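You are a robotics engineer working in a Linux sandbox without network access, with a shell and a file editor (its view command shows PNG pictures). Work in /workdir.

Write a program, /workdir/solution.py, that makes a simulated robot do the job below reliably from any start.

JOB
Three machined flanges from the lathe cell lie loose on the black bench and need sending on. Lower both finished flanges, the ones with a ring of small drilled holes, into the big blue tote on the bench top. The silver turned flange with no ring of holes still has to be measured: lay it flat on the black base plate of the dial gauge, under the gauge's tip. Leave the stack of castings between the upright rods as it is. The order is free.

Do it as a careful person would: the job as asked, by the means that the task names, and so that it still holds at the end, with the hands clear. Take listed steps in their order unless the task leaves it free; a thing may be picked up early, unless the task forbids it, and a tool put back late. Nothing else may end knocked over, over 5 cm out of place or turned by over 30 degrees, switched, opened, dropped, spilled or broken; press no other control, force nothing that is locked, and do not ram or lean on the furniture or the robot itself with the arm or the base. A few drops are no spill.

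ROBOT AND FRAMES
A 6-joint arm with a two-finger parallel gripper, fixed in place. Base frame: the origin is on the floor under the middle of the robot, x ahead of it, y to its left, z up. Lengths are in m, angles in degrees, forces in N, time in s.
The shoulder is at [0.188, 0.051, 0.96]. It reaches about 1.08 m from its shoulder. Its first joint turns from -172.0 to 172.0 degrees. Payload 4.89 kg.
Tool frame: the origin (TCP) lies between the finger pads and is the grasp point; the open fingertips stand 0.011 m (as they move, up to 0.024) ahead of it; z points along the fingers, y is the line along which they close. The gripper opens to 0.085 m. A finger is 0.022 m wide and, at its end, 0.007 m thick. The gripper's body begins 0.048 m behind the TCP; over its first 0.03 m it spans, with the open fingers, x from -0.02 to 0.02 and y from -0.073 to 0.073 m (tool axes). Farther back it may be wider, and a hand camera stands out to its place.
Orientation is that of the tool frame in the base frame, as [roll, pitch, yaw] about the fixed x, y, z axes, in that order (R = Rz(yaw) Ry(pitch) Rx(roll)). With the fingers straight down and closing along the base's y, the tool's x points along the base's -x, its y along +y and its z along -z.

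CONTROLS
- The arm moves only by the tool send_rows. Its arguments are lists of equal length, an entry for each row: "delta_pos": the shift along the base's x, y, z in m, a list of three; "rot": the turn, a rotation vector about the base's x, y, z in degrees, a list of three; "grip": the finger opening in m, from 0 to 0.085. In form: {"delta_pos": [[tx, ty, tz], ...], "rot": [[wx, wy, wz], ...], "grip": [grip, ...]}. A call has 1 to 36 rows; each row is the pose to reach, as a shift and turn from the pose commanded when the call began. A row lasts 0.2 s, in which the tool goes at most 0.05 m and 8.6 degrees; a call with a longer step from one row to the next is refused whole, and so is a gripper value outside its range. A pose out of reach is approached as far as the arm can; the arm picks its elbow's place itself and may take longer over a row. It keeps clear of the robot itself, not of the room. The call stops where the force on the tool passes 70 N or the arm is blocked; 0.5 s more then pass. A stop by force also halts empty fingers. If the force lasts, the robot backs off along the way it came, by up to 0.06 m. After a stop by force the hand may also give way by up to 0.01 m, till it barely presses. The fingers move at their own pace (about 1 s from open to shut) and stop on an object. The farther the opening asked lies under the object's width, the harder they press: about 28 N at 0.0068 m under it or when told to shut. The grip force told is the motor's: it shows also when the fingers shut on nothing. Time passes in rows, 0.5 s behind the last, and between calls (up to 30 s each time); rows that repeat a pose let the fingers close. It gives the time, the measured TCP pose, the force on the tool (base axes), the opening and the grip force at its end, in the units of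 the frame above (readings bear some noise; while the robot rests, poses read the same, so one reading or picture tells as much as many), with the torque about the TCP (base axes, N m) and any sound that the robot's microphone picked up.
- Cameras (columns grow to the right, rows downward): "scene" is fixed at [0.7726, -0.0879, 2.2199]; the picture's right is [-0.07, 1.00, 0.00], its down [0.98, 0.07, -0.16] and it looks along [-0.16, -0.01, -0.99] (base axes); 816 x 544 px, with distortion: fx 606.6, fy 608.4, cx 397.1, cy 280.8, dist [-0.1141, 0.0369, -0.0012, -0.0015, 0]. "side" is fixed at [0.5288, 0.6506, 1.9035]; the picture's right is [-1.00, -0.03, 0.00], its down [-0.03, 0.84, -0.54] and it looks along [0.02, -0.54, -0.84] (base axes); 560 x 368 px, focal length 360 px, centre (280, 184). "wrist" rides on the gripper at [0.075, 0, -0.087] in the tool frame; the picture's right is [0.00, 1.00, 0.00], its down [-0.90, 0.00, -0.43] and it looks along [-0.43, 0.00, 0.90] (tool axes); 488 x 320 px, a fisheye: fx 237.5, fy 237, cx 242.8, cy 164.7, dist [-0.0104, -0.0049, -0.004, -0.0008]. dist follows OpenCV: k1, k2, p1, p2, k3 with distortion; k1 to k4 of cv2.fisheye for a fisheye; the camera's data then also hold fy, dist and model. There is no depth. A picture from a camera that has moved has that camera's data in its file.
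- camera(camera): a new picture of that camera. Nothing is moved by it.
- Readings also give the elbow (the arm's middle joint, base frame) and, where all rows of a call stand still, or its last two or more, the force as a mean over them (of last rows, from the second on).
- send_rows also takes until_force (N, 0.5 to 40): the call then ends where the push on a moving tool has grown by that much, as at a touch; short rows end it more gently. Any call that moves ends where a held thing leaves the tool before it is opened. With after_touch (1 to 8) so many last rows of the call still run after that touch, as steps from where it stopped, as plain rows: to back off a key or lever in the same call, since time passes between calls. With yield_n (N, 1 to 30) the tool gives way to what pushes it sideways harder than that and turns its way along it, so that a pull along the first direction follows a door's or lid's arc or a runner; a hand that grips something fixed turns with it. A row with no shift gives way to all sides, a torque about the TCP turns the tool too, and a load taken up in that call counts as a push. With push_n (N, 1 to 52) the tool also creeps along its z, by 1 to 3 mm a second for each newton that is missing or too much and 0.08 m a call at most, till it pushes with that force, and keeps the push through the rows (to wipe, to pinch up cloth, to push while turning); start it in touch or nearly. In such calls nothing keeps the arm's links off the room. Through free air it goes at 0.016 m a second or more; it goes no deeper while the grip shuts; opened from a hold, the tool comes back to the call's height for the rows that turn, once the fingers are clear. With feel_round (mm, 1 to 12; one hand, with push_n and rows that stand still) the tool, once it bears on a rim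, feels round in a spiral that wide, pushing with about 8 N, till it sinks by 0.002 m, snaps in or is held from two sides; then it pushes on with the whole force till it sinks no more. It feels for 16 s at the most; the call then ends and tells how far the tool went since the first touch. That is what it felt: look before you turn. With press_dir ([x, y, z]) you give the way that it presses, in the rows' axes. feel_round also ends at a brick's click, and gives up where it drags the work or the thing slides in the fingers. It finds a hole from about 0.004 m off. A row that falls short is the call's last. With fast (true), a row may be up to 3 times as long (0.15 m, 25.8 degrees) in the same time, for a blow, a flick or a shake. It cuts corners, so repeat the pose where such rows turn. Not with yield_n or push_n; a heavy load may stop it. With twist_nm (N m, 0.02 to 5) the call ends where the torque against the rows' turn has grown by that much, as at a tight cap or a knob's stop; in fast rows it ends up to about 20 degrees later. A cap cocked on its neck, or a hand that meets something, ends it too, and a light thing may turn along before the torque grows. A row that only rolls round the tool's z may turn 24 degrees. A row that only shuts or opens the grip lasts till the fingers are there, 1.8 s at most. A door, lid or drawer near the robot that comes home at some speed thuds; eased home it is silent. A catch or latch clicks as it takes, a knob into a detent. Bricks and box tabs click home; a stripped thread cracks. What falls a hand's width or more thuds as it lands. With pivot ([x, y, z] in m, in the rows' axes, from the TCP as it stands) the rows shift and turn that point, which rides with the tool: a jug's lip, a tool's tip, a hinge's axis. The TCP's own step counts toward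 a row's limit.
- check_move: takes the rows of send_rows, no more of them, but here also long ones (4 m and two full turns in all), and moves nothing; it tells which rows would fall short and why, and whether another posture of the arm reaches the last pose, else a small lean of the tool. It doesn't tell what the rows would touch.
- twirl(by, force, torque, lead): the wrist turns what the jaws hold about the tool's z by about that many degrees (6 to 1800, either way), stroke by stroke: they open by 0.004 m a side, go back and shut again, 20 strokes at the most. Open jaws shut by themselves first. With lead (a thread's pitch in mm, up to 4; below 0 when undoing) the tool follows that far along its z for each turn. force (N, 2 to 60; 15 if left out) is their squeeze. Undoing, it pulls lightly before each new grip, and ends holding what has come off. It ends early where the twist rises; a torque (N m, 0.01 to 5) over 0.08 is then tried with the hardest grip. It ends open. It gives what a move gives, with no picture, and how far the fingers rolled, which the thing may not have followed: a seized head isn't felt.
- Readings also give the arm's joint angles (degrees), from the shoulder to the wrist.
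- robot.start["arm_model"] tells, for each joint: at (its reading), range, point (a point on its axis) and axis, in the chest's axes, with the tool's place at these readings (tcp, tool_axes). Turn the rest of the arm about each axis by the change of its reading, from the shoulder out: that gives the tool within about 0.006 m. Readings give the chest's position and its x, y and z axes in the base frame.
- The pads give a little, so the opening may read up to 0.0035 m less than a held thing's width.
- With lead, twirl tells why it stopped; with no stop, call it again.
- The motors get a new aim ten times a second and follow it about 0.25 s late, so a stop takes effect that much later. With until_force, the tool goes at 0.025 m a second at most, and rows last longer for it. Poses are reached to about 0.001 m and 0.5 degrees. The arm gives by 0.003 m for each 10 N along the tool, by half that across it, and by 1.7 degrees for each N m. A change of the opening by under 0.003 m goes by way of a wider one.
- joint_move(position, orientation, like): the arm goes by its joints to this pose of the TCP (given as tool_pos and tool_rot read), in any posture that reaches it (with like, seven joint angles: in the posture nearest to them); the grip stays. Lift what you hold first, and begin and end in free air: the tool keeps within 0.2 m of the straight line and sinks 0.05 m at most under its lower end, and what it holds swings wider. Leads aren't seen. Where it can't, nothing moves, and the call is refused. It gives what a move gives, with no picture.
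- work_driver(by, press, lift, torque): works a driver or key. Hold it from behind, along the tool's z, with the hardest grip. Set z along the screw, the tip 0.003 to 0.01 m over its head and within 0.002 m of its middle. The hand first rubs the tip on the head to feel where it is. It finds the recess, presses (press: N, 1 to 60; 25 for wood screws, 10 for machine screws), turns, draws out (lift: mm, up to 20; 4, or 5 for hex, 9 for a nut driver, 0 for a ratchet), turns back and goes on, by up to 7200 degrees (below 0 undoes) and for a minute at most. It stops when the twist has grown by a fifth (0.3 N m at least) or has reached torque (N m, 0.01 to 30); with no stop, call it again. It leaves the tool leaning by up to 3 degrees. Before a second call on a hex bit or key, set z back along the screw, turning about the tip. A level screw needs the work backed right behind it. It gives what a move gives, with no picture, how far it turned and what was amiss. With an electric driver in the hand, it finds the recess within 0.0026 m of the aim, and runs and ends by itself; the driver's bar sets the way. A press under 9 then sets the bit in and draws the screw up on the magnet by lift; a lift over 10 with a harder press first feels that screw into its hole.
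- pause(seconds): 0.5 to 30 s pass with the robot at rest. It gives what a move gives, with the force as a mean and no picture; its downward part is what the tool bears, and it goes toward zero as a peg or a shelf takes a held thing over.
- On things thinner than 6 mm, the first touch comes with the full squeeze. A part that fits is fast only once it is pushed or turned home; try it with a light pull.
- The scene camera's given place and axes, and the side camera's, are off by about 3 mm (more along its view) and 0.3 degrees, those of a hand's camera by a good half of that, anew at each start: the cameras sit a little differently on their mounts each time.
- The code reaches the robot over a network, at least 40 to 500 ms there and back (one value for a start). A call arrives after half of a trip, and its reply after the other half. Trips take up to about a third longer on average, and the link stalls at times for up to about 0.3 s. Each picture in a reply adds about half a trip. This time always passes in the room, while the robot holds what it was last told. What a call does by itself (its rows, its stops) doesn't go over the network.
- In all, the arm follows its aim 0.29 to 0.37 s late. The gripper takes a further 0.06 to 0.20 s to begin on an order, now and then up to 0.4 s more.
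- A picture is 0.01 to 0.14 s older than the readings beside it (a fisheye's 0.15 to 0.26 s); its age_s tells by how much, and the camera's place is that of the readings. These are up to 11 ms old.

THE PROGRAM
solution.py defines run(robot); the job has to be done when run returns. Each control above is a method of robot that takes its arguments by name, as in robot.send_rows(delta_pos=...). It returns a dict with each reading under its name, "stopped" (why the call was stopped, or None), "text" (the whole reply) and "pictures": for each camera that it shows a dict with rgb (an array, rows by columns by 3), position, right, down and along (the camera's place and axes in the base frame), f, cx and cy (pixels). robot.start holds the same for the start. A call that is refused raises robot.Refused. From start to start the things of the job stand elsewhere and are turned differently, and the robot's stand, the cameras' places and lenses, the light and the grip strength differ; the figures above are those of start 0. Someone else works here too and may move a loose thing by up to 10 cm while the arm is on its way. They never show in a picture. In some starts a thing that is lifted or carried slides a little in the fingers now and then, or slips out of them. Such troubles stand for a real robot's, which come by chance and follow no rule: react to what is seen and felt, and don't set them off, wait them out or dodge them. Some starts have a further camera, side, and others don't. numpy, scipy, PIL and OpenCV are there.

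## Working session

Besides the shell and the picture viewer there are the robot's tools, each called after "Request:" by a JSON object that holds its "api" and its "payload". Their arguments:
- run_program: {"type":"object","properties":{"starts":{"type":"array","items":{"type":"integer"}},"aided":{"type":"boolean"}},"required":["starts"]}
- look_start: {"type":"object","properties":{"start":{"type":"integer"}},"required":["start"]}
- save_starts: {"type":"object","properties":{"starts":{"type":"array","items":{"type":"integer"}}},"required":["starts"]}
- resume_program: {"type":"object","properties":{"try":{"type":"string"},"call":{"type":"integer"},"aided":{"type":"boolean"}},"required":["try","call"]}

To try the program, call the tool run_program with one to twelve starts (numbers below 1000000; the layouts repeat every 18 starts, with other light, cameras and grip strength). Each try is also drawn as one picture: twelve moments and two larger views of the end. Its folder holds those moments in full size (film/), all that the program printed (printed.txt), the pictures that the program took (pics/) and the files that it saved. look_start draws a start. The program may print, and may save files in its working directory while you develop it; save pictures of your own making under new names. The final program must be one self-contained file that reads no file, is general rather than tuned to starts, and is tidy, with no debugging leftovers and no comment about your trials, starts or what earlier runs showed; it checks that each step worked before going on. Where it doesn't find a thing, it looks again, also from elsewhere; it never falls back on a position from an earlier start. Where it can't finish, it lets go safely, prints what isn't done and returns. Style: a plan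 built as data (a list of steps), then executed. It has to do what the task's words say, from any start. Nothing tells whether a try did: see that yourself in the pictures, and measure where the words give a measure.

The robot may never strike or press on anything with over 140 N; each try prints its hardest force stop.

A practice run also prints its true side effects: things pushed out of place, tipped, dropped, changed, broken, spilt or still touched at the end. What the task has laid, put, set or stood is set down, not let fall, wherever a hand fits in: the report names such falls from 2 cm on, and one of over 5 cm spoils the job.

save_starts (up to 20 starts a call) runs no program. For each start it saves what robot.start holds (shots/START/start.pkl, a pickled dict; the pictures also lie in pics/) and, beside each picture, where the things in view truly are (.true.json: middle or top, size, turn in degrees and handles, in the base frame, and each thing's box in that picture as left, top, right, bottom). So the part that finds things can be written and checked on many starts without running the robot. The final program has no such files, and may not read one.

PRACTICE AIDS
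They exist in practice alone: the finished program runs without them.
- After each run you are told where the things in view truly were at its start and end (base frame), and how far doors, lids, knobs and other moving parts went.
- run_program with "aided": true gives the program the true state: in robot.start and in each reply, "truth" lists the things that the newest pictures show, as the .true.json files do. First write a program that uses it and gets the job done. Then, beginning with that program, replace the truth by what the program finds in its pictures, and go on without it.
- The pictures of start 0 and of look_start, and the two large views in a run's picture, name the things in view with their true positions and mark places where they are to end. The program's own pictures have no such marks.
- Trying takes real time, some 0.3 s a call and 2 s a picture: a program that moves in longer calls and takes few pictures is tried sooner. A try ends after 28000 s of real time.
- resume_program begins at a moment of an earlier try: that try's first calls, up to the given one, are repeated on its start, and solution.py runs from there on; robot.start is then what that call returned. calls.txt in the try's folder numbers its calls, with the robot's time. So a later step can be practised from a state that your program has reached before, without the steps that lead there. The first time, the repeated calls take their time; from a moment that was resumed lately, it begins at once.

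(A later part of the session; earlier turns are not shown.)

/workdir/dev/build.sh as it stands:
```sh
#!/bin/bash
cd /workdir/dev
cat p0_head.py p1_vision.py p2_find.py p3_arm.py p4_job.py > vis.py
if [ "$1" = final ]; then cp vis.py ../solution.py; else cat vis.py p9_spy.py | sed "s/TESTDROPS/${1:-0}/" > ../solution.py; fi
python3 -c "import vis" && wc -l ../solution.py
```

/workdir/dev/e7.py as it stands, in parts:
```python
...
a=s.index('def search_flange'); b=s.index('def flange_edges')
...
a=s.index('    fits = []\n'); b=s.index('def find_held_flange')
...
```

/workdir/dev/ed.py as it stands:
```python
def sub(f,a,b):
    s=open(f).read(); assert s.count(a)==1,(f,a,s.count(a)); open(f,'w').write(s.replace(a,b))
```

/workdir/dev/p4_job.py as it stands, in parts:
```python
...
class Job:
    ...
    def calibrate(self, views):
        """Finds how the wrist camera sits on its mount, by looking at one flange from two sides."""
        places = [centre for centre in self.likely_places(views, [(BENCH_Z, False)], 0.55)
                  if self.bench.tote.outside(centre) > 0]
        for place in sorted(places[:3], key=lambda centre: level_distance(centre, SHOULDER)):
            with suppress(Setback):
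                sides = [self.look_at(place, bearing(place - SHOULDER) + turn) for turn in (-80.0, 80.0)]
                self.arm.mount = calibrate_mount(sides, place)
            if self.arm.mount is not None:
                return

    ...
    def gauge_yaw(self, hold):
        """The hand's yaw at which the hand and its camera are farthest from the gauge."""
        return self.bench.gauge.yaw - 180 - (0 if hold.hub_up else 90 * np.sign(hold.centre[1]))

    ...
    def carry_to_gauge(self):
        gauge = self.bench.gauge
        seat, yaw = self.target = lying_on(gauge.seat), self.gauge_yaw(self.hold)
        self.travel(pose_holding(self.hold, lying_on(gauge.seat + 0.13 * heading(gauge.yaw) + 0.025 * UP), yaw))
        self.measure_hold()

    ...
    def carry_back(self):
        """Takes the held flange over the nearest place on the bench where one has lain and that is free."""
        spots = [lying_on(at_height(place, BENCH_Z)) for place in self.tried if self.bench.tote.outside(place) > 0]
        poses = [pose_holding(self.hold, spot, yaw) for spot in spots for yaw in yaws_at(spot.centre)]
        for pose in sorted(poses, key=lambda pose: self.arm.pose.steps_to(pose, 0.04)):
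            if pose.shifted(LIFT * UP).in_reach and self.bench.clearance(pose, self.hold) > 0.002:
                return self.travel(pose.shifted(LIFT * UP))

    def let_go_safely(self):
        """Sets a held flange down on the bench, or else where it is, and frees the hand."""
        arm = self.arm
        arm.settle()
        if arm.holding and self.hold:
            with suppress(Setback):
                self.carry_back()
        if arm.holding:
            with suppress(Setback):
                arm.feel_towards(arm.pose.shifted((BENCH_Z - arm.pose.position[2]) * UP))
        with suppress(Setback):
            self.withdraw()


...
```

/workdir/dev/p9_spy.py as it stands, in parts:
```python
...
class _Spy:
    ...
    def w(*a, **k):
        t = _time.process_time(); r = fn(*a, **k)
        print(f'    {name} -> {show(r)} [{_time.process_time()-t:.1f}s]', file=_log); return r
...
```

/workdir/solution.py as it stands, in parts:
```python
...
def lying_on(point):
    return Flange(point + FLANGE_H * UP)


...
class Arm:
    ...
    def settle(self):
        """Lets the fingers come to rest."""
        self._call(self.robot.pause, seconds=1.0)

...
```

```bash
cd /workdir/runs; sed -n 165,184p 016_start307/log.txt | cut -c1-190; cat > /workdir/dev/t26.py <<'E'
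import glob,re,numpy as np
rows=[]
for run in sorted(glob.glob('/workdir/runs/00[89]_*')+glob.glob('/workdir/runs/01[0-9]_*')):
    cur=None;w=''
    for l in open(run+'/log.txt'):
        m=re.match(r'#\d+ pic \d+ \w+ (\S+)',l)
        if m: w=m[1]
        m=re.match(r'\s+hold (\[.*?\]) (\[.*?\])',l)
        if m:
            h=eval(m[1]);a=eval(m[2])
            if w.startswith('lift'): cur=dict(run=run[-12:],h=[(h,a,w)],end=None); rows.append(cur)
            elif cur and not cur['end']: cur['h'].append((h,a,w))
        if cur and not cur['end']:
            if 'TEST DROP' in l: cur['end']='test'
            elif l.startswith('SETBACK'): cur['end']=l[8:40].strip()
            elif w.startswith('release'): cur['end']='ok'
from collections import Counter
print(Counter(r['end'] for r in rows))
for r in rows:
    z=[h[2] for h,a,w in r['h']]; t=[np.hypot(*a) for h,a,w in r['h']]
    if r['end']!='test' and (r['end']!='ok' or max(z)>-7): print(r['run'],r['end'],'z',z[:6],'t',np.round(t[:6]).tolist())
E
python3 /workdir/dev/t26.py
```

```text
#93 238.8 grip>reach_into n7 [0.5369, -0.3549, 0.9057] [-179.8, -0.2, -107.4] e[-0.5, 0.6, 0.6] F[-0.6, -0.3, -1.1] gap 0.0853 0.1 
#94 pic 39 wrist grip>reach_into 
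    fit_flange -> (F([585.0, -370.1, 882.4] t0.0 D), 0.990) [0.0s]
#95 241.2 grip>reach_into n6 [0.538, -0.3554, 0.9018] [179.7, -0.2, -106.9] e[0.4, -0.0, 0.4] F[-0.5, -0.3, -0.2] gap 0.0853 0.1 
#96 244.4 grip>reach_into n12g [0.5365, -0.3549, 0.8673] [-179.8, 0.4, -107.4] e[-1.1, 0.5, -0.1] F[-1.5, 0.0, 0.5] gap 0.0853 0.0 
#97 pic 40 wrist grip>reach_into 
    fit_flange -> (F([585.0, -369.7, 882.6] t0.0 D), 0.812) [0.0s]
#98 247.0 grip n2 [0.5365, -0.3555, 0.8679] [-179.5, 0.3, -107.7] e[0.0, -0.6, 0.6] F[-1.3, -2.6, 2.0] gap 0.0777 20.7 
#99 249.4 lift n8 [0.5373, -0.3555, 0.9209] [-179.8, 0.3, -107.5] e[0.8, 0.0, -2.0] F[-0.5, 0.1, -6.0] gap 0.0777 20.2 
#100 pic 41 wrist lift>measure_hold 
    fit_flange -> (F([586.2, -368.6, 935.5] t0.7 D), 0.854) [0.0s]
    hold [-2.3, -50.6, -14.4] [-0.3, -0.9]
    choose_tote_spot -> (F([650.7, 80.6, 886.0] t0.0), -55.118) [0.1s]
#101 252.7 carry_to_tote>travel n10 [0.537, -0.3565, 1.0908] [-179.8, 0.3, -107.5] e[-0.3, -1.0, 1.0] F[0.4, 0.0, -6.2] gap 0.0777 20.1 
#102 258.2 carry_to_tote>travel n22 [0.7076, 0.1568, 1.0896] [-179.2, 0.3, 125.3] e[-0.2, 1.4, -0.2] F[0.3, -0.7, -6.3] gap 0.0771 19.5 
#103 pic 42 wrist carry_to_tote>measure_hold 
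    fit_flange -> (F([665.7, 126.5, 1100.0] t2.4 D), 0.282) [0.1s]
    fit_flange -> (F([667.2, 126.0, 1091.4] t7.7 D), 0.786) [0.0s]
    fit_flange -> (F([667.2, 126.0, 1091.4] t7.7 D), 0.786) [0.0s]
    fit_flange -> (F([667.2, 126.0, 1091.4] t7.7 D), 0.792) [0.0s]
Counter({'ok': 160, 'test': 63, 'the flange slipped out of the fi': 28, 'the tote is no longer where it s': 24, 'a move fell short: stopped in ro': 3, "something is in the flange's way": 2, 'the flange is not properly in th': 2})
008_start101 the flange slipped out of the fi z [-15.7] t [0.0]
008_start101 the flange slipped out of the fi z [-13.3] t [1.0]
008_start102 the flange slipped out of the fi z [-14.2] t [0.0]
008_start102 the flange slipped out of the fi z [-14.2] t [0.0]
008_start105 the flange slipped out of the fi z [-15.0] t [0.0]
008_start105 the flange slipped out of the fi z [-13.9] t [0.0]
008_start105 ok z [-14.2, -9.3, -2.5, -1.9, -2.0, -1.8] t [0.0, 3.0, 9.0, 9.0, 9.0, 9.0]
008_start105 the flange slipped out of the fi z [-15.3] t [1.0]
008_start107 the flange slipped out of the fi z [-12.6, 1.0] t [1.0, 9.0]
008_start109 ok z [-13.7, -2.3, -2.3, -2.9, -2.5] t [1.0, 7.0, 7.0, 7.0, 7.0]
008_start115 the flange slipped out of the fi z [-10.9] t [2.0]
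009_start114 the flange slipped out of the fi z [-14.7] t [0.0]
009_start118 ok z [-15.6, -6.0, 2.0, 1.9, 2.3, 2.4] t [1.0, 5.0, 10.0, 10.0, 10.0, 10.0]
009_start118 ok z [-14.0, -10.7, -10.5, -4.9, -4.9, -4.7] t [1.0, 3.0, 3.0, 6.0, 6.0, 6.0]
009_start118 ok z [-13.2, -4.8, -1.2, -1.4, -0.9, -1.3] t [1.0, 5.0, 7.0, 7.0, 7.0, 7.0]
009_start131 ok z [-14.1, -9.7, -3.2, -3.4, -3.6, -3.6] t [0.0, 3.0, 7.0, 7.0, 7.0, 7.0]
009_start131 the flange slipped out of the fi z [-13.4] t [0.0]
009_start131 ok z [-15.0, -3.2, 2.3, 2.2, 2.3, 2.2] t [0.0, 3.0, 6.0, 6.0, 6.0, 6.0]
009_start133 ok z [-15.0, -2.8, -2.1, -2.3, -2.2] t [1.0, 8.0, 8.0, 8.0, 8.0]
009_start134 the flange slipped out of the fi z [-14.3] t [0.0]
009_start139 ok z [-11.6, -7.0, 0.6, 0.3, 0.5, 0.6] t [2.0, 5.0, 9.0, 9.0, 9.0, 9.0]
010_start134 the tote is no longer where it s z [-11.5, -11.2] t [3.0, 3.0]
010_start134 the tote is no longer where it s z [-14.7, -14.0] t [0.0, 0.0]
010_start134 the tote is no longer where it s z [-14.5, -14.2] t [0.0, 0.0]
010_start134 the flange slipped out of the fi z [-15.0] t [0.0]
010_start134 the tote is no longer where it s z [-13.4, -6.1] t [1.0, 3.0]
010_start134 the flange slipped out of the fi z [-13.8] t [1.0]
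010_start134 the flange slipped out of the fi z [-15.2] t [1.0]
010_start134 the tote is no longer where it s z [-13.3, -0.2] t [1.0, 9.0]
010_start134 the tote is no longer where it s z [-14.4, -14.5] t [1.0, 1.0]
010_start134 the tote is no longer where it s z [-14.5, -14.2] t [1.0, 1.0]
010_start134 the tote is no longer where it s z [-15.3, -15.1] t [1.0, 1.0]
010_start134 the tote is no longer where it s z [-13.1, -9.8] t [0.0, 2.0]
010_start134 the tote is no longer where it s z [-12.8, -7.9] t [1.0, 3.0]
010_start134 the tote is no longer where it s z [-14.4, -14.3] t [1.0, 1.0]
010_start134 the tote is no longer where it s z [-13.1, -13.3] t [1.0, 1.0]
010_start134 the tote is no longer where it s z [-12.5, 5.1] t [1.0, 8.0]
010_start134 the tote is no longer where it s z [-13.0, -6.9] t [1.0, 2.0]
010_start134 the tote is no longer where it s z [-14.4, -12.2] t [1.0, 1.0]
010_start134 the tote is no longer where it s z [-13.6, -13.6] t [1.0, 1.0]
010_start134 the tote is no longer where it s z [-14.2, -12.2] t [1.0, 1.0]
010_start134 the tote is no longer where it s z [-13.3, -11.2] t [1.0, 2.0]
010_start134 the tote is no longer where it s z [-13.9, -13.8] t [1.0, 1.0]
010_start134 the tote is no longer where it s z [-8.1, 3.5] t [2.0, 7.0]
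010_start134 the tote is no longer where it s z [-13.5, -10.2] t [1.0, 2.0]
010_start134 the tote is no longer where it s z [-13.6, -13.8] t [1.0, 1.0]
010_start134 the tote is no longer where it s z [-14.0, -10.7] t [1.0, 1.0]
010_start134 the tote is no longer where it s z [-13.6, -14.3] t [1.0, 1.0]
011_start202 something is in the flange's way z [-14.5, -14.2, -14.3, -14.2, -10.2, -10.3] t [0.0, 0.0, 0.0, 0.0, 2.0, 2.0]
011_start203 the flange slipped out of the fi z [-14.7] t [0.0]
011_start203 ok z [-13.4, -13.6, -9.0, -8.9, -8.8, -2.8] t [0.0, 0.0, 3.0, 3.0, 3.0, 6.0]
011_start203 the flange slipped out of the fi z [-13.6] t [0.0]
011_start204 ok z [-3.4, -3.4, -2.9, -3.1, -3.1] t [0.0, 0.0, 1.0, 0.0, 0.0]
012_start207 ok z [-13.4, -0.4, -0.5, -0.9, -0.7] t [0.0, 4.0, 4.0, 4.0, 4.0]
012_start208 the flange slipped out of the fi z [-13.6] t [0.0]
012_start210 something is in the flange's way z [-14.4, -14.5, -13.8, -14.1, -14.2, -13.8] t [0.0, 0.0, 0.0, 0.0, 0.0, 1.0]
013_start218 ok z [-1.0, -1.2, -1.0, -0.8, -1.1] t [10.0, 10.0, 10.0, 10.0, 10.0]
013_start218 a move fell short: stopped in ro z [0.8] t [11.0]
013_start218 ok z [0.1, 0.1, 0.2, 0.2, 0.1, 0.4] t [10.0, 10.0, 10.0, 10.0, 10.0, 10.0]
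013_start222 ok z [-0.2, 0.2, 0.2, 0.5, 0.3] t [10.0, 10.0, 11.0, 11.0, 11.0]
013_start222 ok z [-0.2, -0.0, 0.1, 0.4, 0.6] t [10.0, 10.0, 10.0, 10.0, 10.0]
013_start222 ok z [0.6, 0.7, 0.6, 0.6, 0.8, 1.0] t [10.0, 10.0, 10.0, 10.0, 10.0, 10.0]
014_start216 the flange slipped out of the fi z [-13.6] t [1.0]
014_start216 ok z [-10.1, -6.0, -6.0, -5.7, 0.3, -0.1] t [3.0, 5.0, 5.0, 5.0, 9.0, 9.0]
014_start216 the flange slipped out of the fi z [-14.5] t [1.0]
014_start216 the flange slipped out of the fi z [-14.0] t [0.0]
014_start216 a move fell short: stopped in ro z [-14.7] t [0.0]
014_start216 the flange slipped out of the fi z [-14.7] t [0.0]
014_start216 ok z [-14.2, -5.9, -6.0, -6.1, -6.1] t [1.0, 4.0, 4.0, 4.0, 4.0]
014_start219 the flange slipped out of the fi z [-14.2] t [2.0]
014_start219 ok z [-14.2, -3.3, -3.7, -3.7] t [0.0, 8.0, 8.0, 8.0]
014_start219 the flange slipped out of the fi z [-13.1] t [1.0]
014_start219 the flange slipped out of the fi z [-14.5] t [1.0]
015_start237 the flange is not properly in th z [-15.6] t [0.0]
016_start303 the flange slipped out of the fi z [-15.4] t [0.0]
016_start303 the flange slipped out of the fi z [-13.2] t [1.0]
016_start303 ok z [-13.6, -6.6, -6.7, -6.7, -6.5, -7.0] t [1.0, 4.0, 5.0, 5.0, 4.0, 5.0]
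016_start304 a move fell short: stopped in ro z [-14.4] t [1.0]
016_start307 the flange is not properly in th z [-14.4, -1.1] t [1.0, 8.0]
016_start308 the flange slipped out of the fi z [-15.4] t [0.0]
016_start310 ok z [-15.1, -0.8, -1.1, 4.6, 4.4, 4.3] t [1.0, 6.0, 6.0, 9.0, 9.0, 9.0]
016_start310 ok z [-12.1, -12.2, -3.5, -3.4, -3.3, -3.5] t [2.0, 1.0, 4.0, 4.0, 4.0, 4.0]
```

```bash
cd /workdir/dev; ./build.sh final; cat p2_find.py; awk 'length>120{print FILENAME": "FNR": "length}' ../solution.py; python3 - <<'E'
import ast,re
s=open('/workdir/solution.py').read(); t=ast.parse(s)
names=set()
for n in ast.walk(t):
    if isinstance(n,(ast.FunctionDef,ast.ClassDef)): names.add(n.name)
    if isinstance(n,ast.Name) and isinstance(n.ctx,ast.Store): names.add(n.id)
    if isinstance(n,ast.Attribute) and isinstance(n.ctx,ast.Store): names.add(n.attr)
    if isinstance(n,ast.alias): names.add((n.asname or n.name).split('.')[0])
print('used once:',[n for n in names if len(re.findall(r'\b'+n+r'\b',s))<2])
# locals stored but never loaded
for f in ast.walk(t):
    if isinstance(f,ast.FunctionDef):
        st={n.id for n in ast.walk(f) if isinstance(n,ast.Name) and isinstance(n.ctx,ast.Store)}|{a.arg for a in f.args.args}
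        ld={n.id for n in ast.walk(f) if isinstance(n,ast.Name) and isinstance(n.ctx,ast.Load)}
        if st-ld-{'_','self'}: print(f.name,st-ld-{'_','self'})
print(re.findall(r'.*(?:open\(|pickle|truth|start \d|trial|debug).*',s))
E
```

```text
1271 ../solution.py


# ------------------------------------------------------------------ finding the tote

def spot_tote(views):
    """The rectangle at rim height that is blue in all views, with a score up to 1."""
    step = 0.005
    points = bench_points(step, TOTE_RIM_Z)
    blue = np.array([view.sample(view.blue, points) - np.nanmedian(view.blue) for view in views])
    blue = np.clip((blue - 0.12) / 0.15, 0, 1)
    seen = np.isfinite(blue).sum(0)
    share = np.nansum(blue, 0) / np.maximum(seen, 1)
    votes = np.where(seen > 0, 2 * share ** 1.5 - 1, 0).astype(np.float32)
    offsets = grid(span(0.28, step), span(0.28, step), [0.0])
    best = (-np.inf, None)
    for yaw in np.arange(-90.0, 90.0, 3.0):
        distance = Tote(np.zeros(3), yaw).outside(offsets).reshape(2 * [int(np.sqrt(len(offsets)))])
        inside, border = distance < 0, (distance > 0) & (distance < 0.03)
        kernel = 0.7 * inside / inside.sum() - 0.3 * border / border.sum()
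        score = cv2.filter2D(votes, -1, kernel, borderType=cv2.BORDER_CONSTANT)
        if score.max() > best[0]:
            best = (score.max(), Tote(points.reshape(-1, 3)[score.argmax()], yaw))
    return best


def tote_outline(view, tote):
    """The edges that bound the tote in this view: for each side its rim, or its foot if the wall shows."""
    eye = tote.local(view.origin)
    for k, sign in ((0, 1), (0, -1), (1, 1), (1, -1)):
        wall_shows = sign * eye[k] > TOTE_HALF[k] + 0.05 * (view.origin[2] - TOTE_RIM_Z)
        half, z = (TOTE_FOOT_HALF, BENCH_Z) if wall_shows else (TOTE_HALF, TOTE_RIM_Z)
        yield k, sign, half[k], z


def fit_tote(views, guess):
    """Fits the tote's outline to the edges of the blue. Gives it with the agreeing share of each pair of sides."""
    def posed(p):
        return Tote(guess.centre + [p[0], p[1], 0.0], guess.yaw + 100 * p[2])

    def misfit(p):
        tote = posed(p)
        return np.concatenate([sign * tote.local(hits)[:, k] - half for k, sign, half, hits in sides])

    count = 30
    p = np.zeros(3)
    for reach in (0.03, 0.015, 0.008):
        tote, sides = posed(p), []
        for view in views:
            for k, sign, half, z in tote_outline(view, tote):
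                outward = np.tile(sign * tote.axes[k], (count, 1))
                along = np.linspace(-0.85, 0.85, count)[:, None] * TOTE_HALF[1 - k] * tote.axes[1 - k]
                points = at_height(tote.centre, z) + half * outward + along
                hits, found, _ = view.edges(view.blue, points, outward, reach, 0.12)
                sides.append((k, sign, half, hits[found]))
        if sum(len(side[3]) for side in sides) < 20:
            return guess, 0.0
        fit = least_squares(misfit, p, loss="cauchy", f_scale=reach / 4, x_scale=0.01)
        p = fit.x
    direction = np.concatenate([np.full(len(hits), k) for k, _, _, hits in sides])
    agrees = np.abs(fit.fun) < 0.004
    return posed(p), min(agrees[direction == k].sum() for k in (0, 1)) / (2 * count)


# ------------------------------------------------------------------ finding the gauge and the stack

def dial_evidence(view, centres, yaw, margin):
    """How much a white upright disc at each of these places stands out from what is round it."""
    angles = np.radians(np.arange(0, 360, 22.5))[:, None]
    outward = np.cos(angles) * heading(yaw + 90.0) + np.sin(angles) * UP
    inside = view.sample(view.grey, centres[..., None, :] + (DIAL_R - margin) * outward)
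    outside = view.sample(view.grey, centres[..., None, :] + (DIAL_R + margin) * outward)
    white = np.clip((inside - np.nanpercentile(view.grey, 99.9)) / 0.8 + 1.2, 0, 1)
    return support(white * np.clip((inside - outside) / 0.6, 0, 1), 0.75)


def spot_dial(views, doubted):
    """The place that looks most like the gauge's dial, with a score up to 1. Doubted places rank lower."""
    points = bench_points(0.006, DIAL_Z).reshape(-1, 3)
    evidence = np.sort([dial_evidence(view, points, 180.0, 0.012) for view in views], 0)
    score = 0.75 * evidence[-1] + 0.25 * evidence[-2]
    best = np.argmax(score * 0.7 ** count_near(doubted, points, 0.05))
    return score[best], points[best]


def plate_evidence(view, gauge):
    """How clearly the front and the sides of the gauge's base plate show as lines."""
    ahead, across = heading(gauge.yaw), heading(gauge.yaw + 90.0)
    t = np.linspace(-0.9, 0.9, 24)[:, None]
    lines = [(gauge.ahead(PLATE_FRONT) + t * PLATE_HALF_WIDTH * across, ahead)]
    lines += [(gauge.ahead(PLATE_FRONT / 2) + t * PLATE_FRONT / 2 * ahead + s * PLATE_HALF_WIDTH * across, across)
              for s in (-1, 1)]
    scores = []
    for points, normal in lines:
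        profile = view.sample(view.grey, points + span(0.003, 0.0015)[:, None, None] * normal)
        scores.append(support(np.clip(np.ptp(profile, axis=0) / 0.25, 0, 1)))
    return np.average(scores, weights=[2, 1, 1])


def fit_gauge(view, dial):
    """The gauge near this place in a close view, with the lesser evidence for its dial and its plate."""
    for reach, step, margin in ((0.06, 0.003, 0.008), (0.006, 0.001, 0.004)):
        centres = dial + grid(span(reach, step), span(reach, step), [0.0])
        evidence = dial_evidence(view, centres, 180.0, margin)
        dial = centres[evidence > 0.95 * evidence.max()].mean(0) if evidence.max() > 0 else dial
    yaws = 180 + span(40, 0.5)
    scores = np.array([plate_evidence(view, Gauge(dial, yaw)) for yaw in yaws])
    return Gauge(dial, yaws[scores >= 0.95 * scores.max()].mean()), min(evidence.max(), scores.max())


def spot_stack(views):
    """The foot of the stack of castings, known by the even pitch of their rims, with a score."""
    centres = bench_points(0.008, 0.0).reshape(-1, 3)
    heights = CASTING_RIM_Z + np.arange(8, 44) * CASTING_PITCH / 4
    wave = np.exp(2j * np.pi * (heights - CASTING_RIM_Z) / CASTING_PITCH)
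    total = np.zeros(len(centres))
    for view in views:
        towards = np.degrees(np.arctan2(*(view.origin - centres)[:, 1::-1].T))
        for angle in (-60, -40, -20, 0, 20, 40, 60):
            side = centres + FLANGE_R * heading(towards + angle)
            profile = view.sample(view.grey, side[:, None] + heights[:, None] * UP)
            stripes = np.clip((profile[:, 1:-1] - (profile[:, :-2] + profile[:, 2:]) / 2) / 0.1, -1, 1)
            total += support(stripes * wave.real[1:-1], 1.0) / 7
    return total.max(), at_height(centres[total.argmax()], BENCH_Z)
used once: ['run']
carry_to_gauge {'seat'}
[]
```

```bash
cd /workdir/dev; python3 - <<'E'
from ed import sub
sub('p4_job.py','''        seat, yaw = self.target = lying_on(gauge.seat), self.gauge_yaw(self.hold)
''','''        yaw = self.gauge_yaw(self.hold)
        self.target = lying_on(gauge.seat), yaw
''')
sub('p4_job.py','''        arm.settle()
        if arm.holding and self.hold:
            with suppress(Setback):
                self.carry_back()
''','''        with suppress(Setback):
            arm.settle()
            if arm.holding and self.hold:
                self.carry_back()
''')
E
./build.sh final; md5sum ../solution.py; tail -5 ../solution.py
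```

```text
1272 ../solution.py
2bff0a2716e2c9dd345a7a140c36e148  ../solution.py
        except Setback as setback:
            print(f"Could not {step.text}: {setback}.")
            job.let_go_safely()
    missing = job.not_done()
    print(f"Not done: {'; '.join(missing)}." if missing else "Done.")
```

Request:
{"api": "run_program", "payload": {"starts": [312,313,314,315,316,317,318,319,320,321,322,323]}}

```text
start 312: the program ran to its end; ended at 751 s after 307 calls; force stops 0; side effects: none; picture: runs/017_start312/film.png
truly, at the start (base frame, m): drilled flange middle [0.63, -0.185, 0.866], turned -90.0 degrees; finished parts box middle [0.681, 0.142, 0.94], turned 16.0 degrees; drilled flange middle [0.647, -0.423, 0.866], turned 26.0 degrees; turned flange middle [0.684, -0.68, 0.866], turned -168.0 degrees; gauge table top [0.925, -0.2, 0.89], turned -90.0 degrees
truly, at the end (base frame, m): drilled flange middle [0.774, 0.13, 0.87], turned -106.0 degrees; finished parts box middle [0.681, 0.142, 0.94], turned 16.0 degrees; drilled flange middle [0.589, 0.154, 0.87], turned -60.0 degrees; turned flange middle [0.927, -0.201, 0.906], turned -141.0 degrees; gauge table top [0.925, -0.2, 0.89], turned -90.0 degrees; bronze bush middle [1.0, 0.191, 0.864], turned -50.0 degrees; bronze bush middle [1.0, 0.233, 0.864], turned -70.0 degrees; bronze bush middle [1.0, 0.275, 0.864], turned -90.0 degrees; bronze bush middle [1.045, 0.213, 0.864], turned -10.0 degrees; bronze bush middle [1.045, 0.255, 0.864], turned -30.0 degrees; gauge plunger middle [0.997, -0.2, 1.054], slid to 0.002 (shut 0.0, open 0.018); dial gauge middle [0.955, -0.2, 0.98], turned -90.0 degrees
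truly, parts that move: gauge plunger slides from 0 (shut) to 18 (open) mm: -0 at the start, -0 to 5.4 on the way, 2 at the end; gauge needle turns from -5 (shut) to 660 (open) degrees: -0 at the start, -0 to 71 on the way, 71 at the end
Could not carry a drilled flange into the tote: the flange slipped out of the fingers.
Could not lift a drilled flange: the flange slipped out of the fingers.
Could not lift a drilled flange: the flange slipped out of the fingers.
Could not carry a drilled flange into the tote: the flange slipped out of the fingers.
Could not lift the plain flange: the flange slipped out of the fingers.
Done.

start 313: the program ran to its end; ended at 318 s after 133 calls; force stops 0; side effects: none; picture: runs/017_start313/film.png
truly, at the start (base frame, m): drilled flange middle [0.58, -0.135, 0.866], turned -90.0 degrees; finished parts box middle [0.62, 0.332, 0.94], turned 70.0 degrees; drilled flange middle [0.536, -0.371, 0.866], turned -105.0 degrees; turned flange middle [0.555, -0.609, 0.866], turned 100.0 degrees; gauge table top [0.875, -0.15, 0.89], turned -90.0 degrees
truly, at the end (base frame, m): drilled flange middle [0.625, 0.239, 0.87], turned -80.0 degrees; finished parts box middle [0.62, 0.332, 0.94], turned 70.0 degrees; drilled flange middle [0.615, 0.426, 0.87], turned 77.0 degrees; turned flange middle [0.875, -0.152, 0.906], turned 102.0 degrees; gauge table top [0.875, -0.15, 0.89], turned -90.0 degrees; bronze bush middle [0.95, 0.283, 0.864], turned -70.0 degrees; bronze bush middle [0.95, 0.241, 0.864], turned -50.0 degrees; bronze bush middle [0.95, 0.325, 0.864], turned -90.0 degrees; bronze bush middle [0.995, 0.263, 0.864], turned -10.0 degrees; bronze bush middle [0.995, 0.305, 0.864], turned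 -30.0 degrees
truly, parts that move: gauge plunger slides from 0 (shut) to 18 (open) mm: -0 at the start, -0 to 5.2 on the way, 2 at the end; gauge needle turns from -5 (shut) to 660 (open) degrees: -0 at the start, -0 to 71 on the way, 71 at the end; parts scale tare button slides from 0 (shut) to 2 (open) mm: -0 at the start, -0 to -0 on the way, -0 at the end
Done.

start 314: the program ran to its end; ended at 306 s after 127 calls; force stops 0; side effects: none; picture: runs/017_start314/film.png
truly, at the start (base frame, m): drilled flange middle [0.58, -0.135, 0.866], turned -90.0 degrees; finished parts box middle [0.624, 0.278, 0.94], turned -167.0 degrees; drilled flange middle [0.58, -0.32, 0.866], turned -90.0 degrees; turned flange middle [0.518, -0.581, 0.866], turned -93.0 degrees; gauge table top [0.875, -0.15, 0.89], turned -90.0 degrees
truly, at the end (base frame, m): drilled flange middle [0.548, 0.222, 0.87], turned -70.0 degrees; finished parts box middle [0.624, 0.278, 0.94], turned -167.0 degrees; drilled flange middle [0.701, 0.333, 0.87], turned 31.0 degrees; turned flange middle [0.876, -0.152, 0.906], turned -90.0 degrees; gauge table top [0.875, -0.15, 0.89], turned -90.0 degrees; bronze bush middle [0.95, 0.241, 0.864], turned -50.0 degrees; bronze bush middle [0.95, 0.283, 0.864], turned -70.0 degrees; bronze bush middle [0.95, 0.325, 0.864], turned -90.0 degrees
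truly, parts that move: gauge plunger slides from 0 (shut) to 18 (open) mm: -0 at the start, -0 to 4.4 on the way, 2 at the end; parts scale tare button slides from 0 (shut) to 2 (open) mm: -0 at the start, -0 to -0 on the way, -0 at the end; gauge needle turns from -5 (shut) to 660 (open) degrees: 71 at the start, 71 to 71 on the way, 71 at the end
Done.

start 315: the program ran to its end; ended at 287 s after 133 calls; force stops 0; side effects: none; picture: runs/017_start315/film.png
truly, at the start (base frame, m): drilled flange middle [0.58, -0.085, 0.866], turned -90.0 degrees; finished parts box middle [0.595, 0.212, 0.94], turned -179.0 degrees; drilled flange middle [0.58, -0.27, 0.866], turned -90.0 degrees; turned flange middle [0.627, -0.499, 0.866], turned -19.0 degrees; gauge table top [0.875, -0.1, 0.89], turned -90.0 degrees
truly, at the end (base frame, m): drilled flange middle [0.681, 0.251, 0.87], turned -86.0 degrees; finished parts box middle [0.595, 0.212, 0.94], turned -179.0 degrees; drilled flange middle [0.508, 0.174, 0.87], turned -71.0 degrees; turned flange middle [0.876, -0.102, 0.906], turned -16.0 degrees; gauge table top [0.875, -0.1, 0.89], turned -90.0 degrees; gauge plunger middle [0.947, -0.1, 1.054], slid to 0.002 (shut 0.0, open 0.018); gauge needle middle [0.933, -0.109, 1.021], turned to 71.0 degrees (shut -5.0, open 660.0); dial gauge middle [0.905, -0.1, 0.98], turned -90.0 degrees; cast flange middle [0.91, -0.415, 1.089], turned 44.0 degrees; cast flange middle [0.91, -0.415, 1.115], turned 90.0 degrees; cast flange middle [0.91, -0.416, 1.063], turned -23.0 degrees; cast flange middle [0.91, -0.415, 1.037], turned -90.0 degrees; cast flange middle [0.91, -0.416, 1.141], turned 157.0 degrees; cast flange middle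 [0.909, -0.415, 1.011], turned -136.0 degrees; cast flange middle [0.91, -0.415, 1.167], turned -136.0 degrees; cast flange middle [0.91, -0.416, 0.985], turned 157.0 degrees
truly, parts that move: gauge plunger slides from 0 (shut) to 18 (open) mm: -0 at the start, -0 to 4.1 on the way, 2 at the end; gauge needle turns from -5 (shut) to 660 (open) degrees: -0 at the start, -0 to 71 on the way, 71 at the end
Done.

start 316: the program ran to its end; ended at 309 s after 129 calls; force stops 0; side effects: none; picture: runs/017_start316/film.png
truly, at the start (base frame, m): drilled flange middle [0.53, -0.135, 0.866], turned -90.0 degrees; finished parts box middle [0.571, 0.176, 0.94], turned -10.0 degrees; drilled flange middle [0.53, -0.32, 0.866], turned -90.0 degrees; turned flange middle [0.497, -0.539, 0.866], turned 7.0 degrees; gauge table top [0.825, -0.15, 0.89], turned -90.0 degrees
truly, at the end (base frame, m): drilled flange middle [0.651, 0.125, 0.87], turned -100.0 degrees; finished parts box middle [0.571, 0.176, 0.94], turned -10.0 degrees; drilled flange middle [0.49, 0.224, 0.87], turned 85.0 degrees; turned flange middle [0.827, -0.152, 0.906], turned 9.0 degrees; gauge table top [0.825, -0.15, 0.89], turned -90.0 degrees; gauge plunger middle [0.897, -0.15, 1.054], slid to 0.002 (shut 0.0, open 0.018); gauge needle middle [0.883, -0.159, 1.021], turned to 71.0 degrees (shut -5.0, open 660.0); dial gauge middle [0.855, -0.15, 0.98], turned -90.0 degrees; cast flange middle [0.86, -0.465, 1.089], turned 44.0 degrees; cast flange middle [0.86, -0.465, 1.115], turned 90.0 degrees; cast flange middle [0.86, -0.466, 1.063], turned -23.0 degrees; cast flange middle [0.86, -0.465, 1.037], turned -90.0 degrees; cast flange middle [0.86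, -0.466, 1.141], turned 157.0 degrees; cast flange middle [0.859, -0.465, 1.011], turned -136.0 degrees; cast flange middle [0.86, -0.465, 1.167], turned -136.0 degrees; cast flange middle [0.86, -0.466, 0.985], turned 157.0 degrees
truly, parts that move: gauge plunger slides from 0 (shut) to 18 (open) mm: -0 at the start, -0 to 4.5 on the way, 2 at the end; gauge needle turns from -5 (shut) to 660 (open) degrees: -0 at the start, -0 to 71 on the way, 71 at the end
Done.

start 317: the program ran to its end; ended at 283 s after 136 calls; force stops 0; side effects: none; picture: runs/017_start317/film.png
truly, at the start (base frame, m): drilled flange middle [0.58, -0.135, 0.866], turned -90.0 degrees; finished parts box middle [0.697, 0.232, 0.94], turned 97.0 degrees; drilled flange middle [0.58, -0.32, 0.866], turned -90.0 degrees; turned flange middle [0.632, -0.63, 0.866], turned -82.0 degrees; gauge table top [0.875, -0.15, 0.89], turned -90.0 degrees
truly, at the end (base frame, m): drilled flange middle [0.724, 0.321, 0.87], turned -85.0 degrees; finished parts box middle [0.697, 0.232, 0.94], turned 97.0 degrees; drilled flange middle [0.67, 0.141, 0.87], turned -92.0 degrees; turned flange middle [0.875, -0.152, 0.906], turned -81.0 degrees; gauge table top [0.875, -0.15, 0.89], turned -90.0 degrees; bronze bush middle [0.95, 0.283, 0.864], turned -70.0 degrees; bronze bush middle [0.95, 0.325, 0.864], turned -90.0 degrees; bronze bush middle [0.95, 0.241, 0.864], turned -50.0 degrees; bronze bush middle [0.995, 0.305, 0.864], turned -30.0 degrees; bronze bush middle [0.995, 0.263, 0.864], turned -10.0 degrees; ink pad middle [0.968, 0.51, 0.858], turned 180.0 degrees; rubber stamp middle [0.77, 0.65, 0.889], turned -90.0 degrees; parts scale tare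 button middle [1.059, 0.475, 0.869], slid to -0.0 (shut 0.0, open 0.002)
truly, parts that move: gauge plunger slides from 0 (shut) to 18 (open) mm: -0 at the start, -0 to 5.5 on the way, 2 at the end; gauge needle turns from -5 (shut) to 660 (open) degrees: -0 at the start, -0 to 196.5 on the way, 71 at the end; parts scale tare button slides from 0 (shut) to 2 (open) mm: -0 at the start, -0 to -0 on the way, -0 at the end
Done.

start 318: the program ran to its end; ended at 287 s after 131 calls; force stops 0; side effects: none; picture: runs/017_start318/film.png
truly, at the start (base frame, m): drilled flange middle [0.543, -0.108, 0.866], turned 132.0 degrees; finished parts box middle [0.554, 0.284, 0.94], turned 72.0 degrees; drilled flange middle [0.499, -0.343, 0.866], turned -93.0 degrees; turned flange middle [0.572, -0.624, 0.866], turned 9.0 degrees; gauge table top [0.825, -0.15, 0.89], turned -90.0 degrees
truly, at the end (base frame, m): drilled flange middle [0.563, 0.191, 0.87], turned 137.0 degrees; finished parts box middle [0.554, 0.284, 0.94], turned 72.0 degrees; drilled flange middle [0.546, 0.378, 0.87], turned 83.0 degrees; turned flange middle [0.826, -0.152, 0.906], turned 9.0 degrees; gauge table top [0.825, -0.15, 0.89], turned -90.0 degrees; gauge plunger middle [0.897, -0.15, 1.054], slid to 0.002 (shut 0.0, open 0.018); gauge needle middle [0.883, -0.159, 1.021], turned to 71.0 degrees (shut -5.0, open 660.0); dial gauge middle [0.855, -0.15, 0.98], turned -90.0 degrees; cast flange middle [0.86, -0.465, 1.089], turned 44.0 degrees; cast flange middle [0.86, -0.465, 1.115], turned 90.0 degrees; cast flange middle [0.86, -0.466, 1.063], turned -23.0 degrees; cast flange middle [0.86, -0.465, 1.037], turned -90.0 degrees; cast flange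 middle [0.86, -0.466, 1.141], turned 157.0 degrees; cast flange middle [0.859, -0.465, 1.011], turned -136.0 degrees; cast flange middle [0.86, -0.465, 1.167], turned -136.0 degrees; cast flange middle [0.86, -0.466, 0.985], turned 157.0 degrees
truly, parts that move: gauge plunger slides from 0 (shut) to 18 (open) mm: -0 at the start, -0 to 5.7 on the way, 2 at the end; gauge needle turns from -5 (shut) to 660 (open) degrees: -0 at the start, -0 to 71 on the way, 71 at the end
Done.

start 319: the program ran to its end; ended at 561 s after 210 calls; force stops 0; side effects: none; picture: runs/017_start319/film.png
truly, at the start (base frame, m): drilled flange middle [0.615, -0.073, 0.866], turned 97.0 degrees; finished parts box middle [0.669, 0.253, 0.94], turned -92.0 degrees; drilled flange middle [0.601, -0.299, 0.866], turned 103.0 degrees; turned flange middle [0.7, -0.548, 0.866], turned 6.0 degrees; gauge table top [0.875, -0.1, 0.89], turned -90.0 degrees
truly, at the end (base frame, m): drilled flange middle [0.701, 0.164, 0.87], turned 93.0 degrees; finished parts box middle [0.669, 0.253, 0.94], turned -92.0 degrees; drilled flange middle [0.636, 0.342, 0.87], turned 16.0 degrees; turned flange middle [0.874, -0.1, 0.906], turned -22.0 degrees; gauge table top [0.875, -0.1, 0.89], turned -90.0 degrees; bronze bush middle [0.95, 0.291, 0.864], turned -50.0 degrees; bronze bush middle [0.95, 0.333, 0.864], turned -70.0 degrees; gauge plunger middle [0.947, -0.1, 1.054], slid to 0.002 (shut 0.0, open 0.018); bronze bush middle [0.95, 0.375, 0.864], turned -90.0 degrees; bronze bush middle [0.995, 0.313, 0.864], turned -10.0 degrees; bronze bush middle [0.995, 0.355, 0.864], turned -30.0 degrees; dial gauge middle [0.905, -0.1, 0.98], turned -90.0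 degrees
truly, parts that move: gauge plunger slides from 0 (shut) to 18 (open) mm: -0 at the start, -0 to 5.3 on the way, 2 at the end; gauge needle turns from -5 (shut) to 660 (open) degrees: -0 at the start, -0 to 71 on the way, 71 at the end; parts scale tare button slides from 0 (shut) to 2 (open) mm: -0 at the start, -0 to -0 on the way, -0 at the end
Could not carry a drilled flange into the tote: the flange slipped out of the fingers.
Could not lift the plain flange: the flange slipped out of the fingers.
Done.

start 320: the program ran to its end; ended at 310 s after 137 calls; force stops 0; side effects: none; picture: runs/017_start320/film.png
truly, at the start (base frame, m): drilled flange middle [0.63, -0.135, 0.866], turned -90.0 degrees; finished parts box middle [0.61, 0.152, 0.94], turned -90.0 degrees; drilled flange middle [0.588, -0.355, 0.866], turned -84.0 degrees; turned flange middle [0.67, -0.58, 0.866], turned 91.0 degrees; gauge table top [0.925, -0.15, 0.89], turned -90.0 degrees
truly, at the end (base frame, m): drilled flange middle [0.648, 0.238, 0.87], turned -82.0 degrees; finished parts box middle [0.61, 0.152, 0.94], turned -90.0 degrees; drilled flange middle [0.574, 0.065, 0.87], turned -94.0 degrees; turned flange middle [0.927, -0.151, 0.906], turned 95.0 degrees; gauge table top [0.925, -0.15, 0.89], turned -90.0 degrees; gauge plunger middle [0.997, -0.15, 1.054], slid to 0.002 (shut 0.0, open 0.018); gauge needle middle [0.983, -0.159, 1.021], turned to 71.0 degrees (shut -5.0, open 660.0); dial gauge middle [0.955, -0.15, 0.98], turned -90.0 degrees; cast flange middle [0.96, -0.465, 1.089], turned 44.0 degrees; cast flange middle [0.96, -0.465, 1.115], turned 90.0 degrees; cast flange middle [0.96, -0.466, 1.063], turned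 -23.0 degrees; cast flange middle [0.96, -0.465, 1.037], turned -90.0 degrees; cast flange middle [0.96, -0.466, 1.141], turned 157.0 degrees; cast flange middle [0.959, -0.465, 1.011], turned -136.0 degrees; cast flange middle [0.96, -0.465, 1.167], turned -136.0 degrees; cast flange middle [0.96, -0.466, 0.985], turned 157.0 degrees
truly, parts that move: gauge plunger slides from 0 (shut) to 18 (open) mm: -0 at the start, -0 to 4.5 on the way, 2 at the end; gauge needle turns from -5 (shut) to 660 (open) degrees: -0 at the start, -0 to 71 on the way, 71 at the end
Done.

start 321: the program ran to its end; ended at 305 s after 127 calls; force stops 0; side effects: none; picture: runs/017_start321/film.png
truly, at the start (base frame, m): drilled flange middle [0.612, -0.147, 0.866], turned -174.0 degrees; finished parts box middle [0.649, 0.137, 0.94], turned 3.0 degrees; drilled flange middle [0.554, -0.375, 0.866], turned 165.0 degrees; turned flange middle [0.688, -0.618, 0.866], turned -11.0 degrees; gauge table top [0.875, -0.2, 0.89], turned -90.0 degrees
truly, at the end (base frame, m): drilled flange middle [0.733, 0.178, 0.87], turned -173.0 degrees; finished parts box middle [0.649, 0.137, 0.94], turned 3.0 degrees; drilled flange middle [0.565, 0.095, 0.87], turned 100.0 degrees; turned flange middle [0.875, -0.202, 0.906], turned -6.0 degrees; gauge table top [0.875, -0.2, 0.89], turned -90.0 degrees; gauge plunger middle [0.947, -0.2, 1.054], slid to 0.002 (shut 0.0, open 0.018); gauge needle middle [0.933, -0.209, 1.021], turned to 71.0 degrees (shut -5.0, open 660.0); dial gauge middle [0.905, -0.2, 0.98], turned -90.0 degrees; cast flange middle [0.91, -0.515, 1.089], turned 44.0 degrees; cast flange middle [0.91, -0.515, 1.115], turned 90.0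 degrees; cast flange middle [0.91, -0.516, 1.063], turned -23.0 degrees; cast flange middle [0.91, -0.515, 1.037], turned -90.0 degrees; cast flange middle [0.91, -0.516, 1.141], turned 157.0 degrees; cast flange middle [0.909, -0.515, 1.011], turned -136.0 degrees; cast flange middle [0.91, -0.515, 1.167], turned -136.0 degrees; cast flange middle [0.91, -0.516, 0.985], turned 157.0 degrees
truly, parts that move: gauge plunger slides from 0 (shut) to 18 (open) mm: -0 at the start, -0 to 4.5 on the way, 2 at the end; gauge needle turns from -5 (shut) to 660 (open) degrees: -0 at the start, -0 to 71 on the way, 71 at the end
Done.

start 322: the program ran to its end; ended at 305 s after 129 calls; force stops 0; side effects: none; picture: runs/017_start322/film.png
truly, at the start (base frame, m): drilled flange middle [0.58, -0.135, 0.866], turned -90.0 degrees; finished parts box middle [0.654, 0.242, 0.94], turned 130.0 degrees; drilled flange middle [0.58, -0.32, 0.866], turned -90.0 degrees; turned flange middle [0.544, -0.581, 0.866], turned -122.0 degrees; gauge table top [0.875, -0.15, 0.89], turned -90.0 degrees
truly, at the end (base frame, m): drilled flange middle [0.681, 0.152, 0.87], turned -89.0 degrees; finished parts box middle [0.654, 0.242, 0.94], turned 130.0 degrees; drilled flange middle [0.627, 0.333, 0.87], turned 64.0 degrees; turned flange middle [0.876, -0.15, 0.906], turned -121.0 degrees; gauge table top [0.875, -0.15, 0.89], turned -90.0 degrees; gauge plunger middle [0.947, -0.15, 1.054], slid to 0.002 (shut 0.0, open 0.018); gauge needle middle [0.933, -0.159, 1.021], turned to 71.0 degrees (shut -5.0, open 660.0); dial gauge middle [0.905, -0.15, 0.98], turned -90.0 degrees; cast flange middle [0.91, -0.465, 1.089], turned 44.0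 degrees; cast flange middle [0.91, -0.465, 1.115], turned 90.0 degrees; cast flange middle [0.91, -0.466, 1.063], turned -23.0 degrees; cast flange middle [0.91, -0.465, 1.037], turned -90.0 degrees; cast flange middle [0.91, -0.466, 1.141], turned 157.0 degrees; cast flange middle [0.909, -0.465, 1.011], turned -136.0 degrees; cast flange middle [0.91, -0.465, 1.167], turned -136.0 degrees; cast flange middle [0.91, -0.466, 0.985], turned 157.0 degrees
truly, parts that move: gauge plunger slides from 0 (shut) to 18 (open) mm: -0 at the start, -0 to 4.6 on the way, 2 at the end; gauge needle turns from -5 (shut) to 660 (open) degrees: -0 at the start, -0 to 71 on the way, 71 at the end; parts scale tare button slides from 0 (shut) to 2 (open) mm: -0 at the start, -0 to -0 on the way, -0 at the end
Done.

start 323: the program ran to its end; ended at 411 s after 177 calls; force stops 0; side effects: none; picture: runs/017_start323/film.png
truly, at the start (base frame, m): drilled flange middle [0.58, -0.085, 0.866], turned -90.0 degrees; finished parts box middle [0.56, 0.202, 0.94], turned -90.0 degrees; drilled flange middle [0.587, -0.291, 0.866], turned -91.0 degrees; turned flange middle [0.637, -0.536, 0.866], turned -117.0 degrees; gauge table top [0.875, -0.1, 0.89], turned -90.0 degrees
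truly, at the end (base frame, m): drilled flange middle [0.598, 0.29, 0.87], turned -89.0 degrees; finished parts box middle [0.56, 0.202, 0.94], turned -90.0 degrees; drilled flange middle [0.525, 0.116, 0.87], turned -107.0 degrees; turned flange middle [0.874, -0.101, 0.906], turned -123.0 degrees; gauge table top [0.875, -0.1, 0.89], turned -90.0 degrees; gauge plunger middle [0.947, -0.1, 1.054], slid to 0.002 (shut 0.0, open 0.018); gauge needle middle [0.933, -0.109, 1.021], turned to 71.0 degrees (shut -5.0, open 660.0); dial gauge middle [0.905, -0.1, 0.98], turned -90.0 degrees; cast flange middle [0.91, -0.415, 1.089], turned 44.0 degrees; cast flange middle [0.91, -0.415, 1.115], turned 90.0 degrees; cast flange middle [0.91, -0.416, 1.063], turned -23.0 degrees; cast flange middle [0.91, -0.415, 1.037], turned -90.0 degrees; cast flange middle [0.91, -0.416, 1.141], turned 157.0 degrees; cast flange middle [0.91, -0.415, 1.011], turned -136.0 degrees; cast flange middle [0.91, -0.415, 1.167], turned -136.0 degrees; cast flange middle [0.911, -0.416, 0.985], turned 157.0 degrees
truly, parts that move: gauge plunger slides from 0 (shut) to 18 (open) mm: -0 at the start, -0 to 7.8 on the way, 2 at the end; gauge needle turns from -5 (shut) to 660 (open) degrees: -0 at the start, -0 to 71 on the way, 71 at the end
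Could not carry the plain flange to the gauge: the flange slipped out of the fingers.
Done.
```

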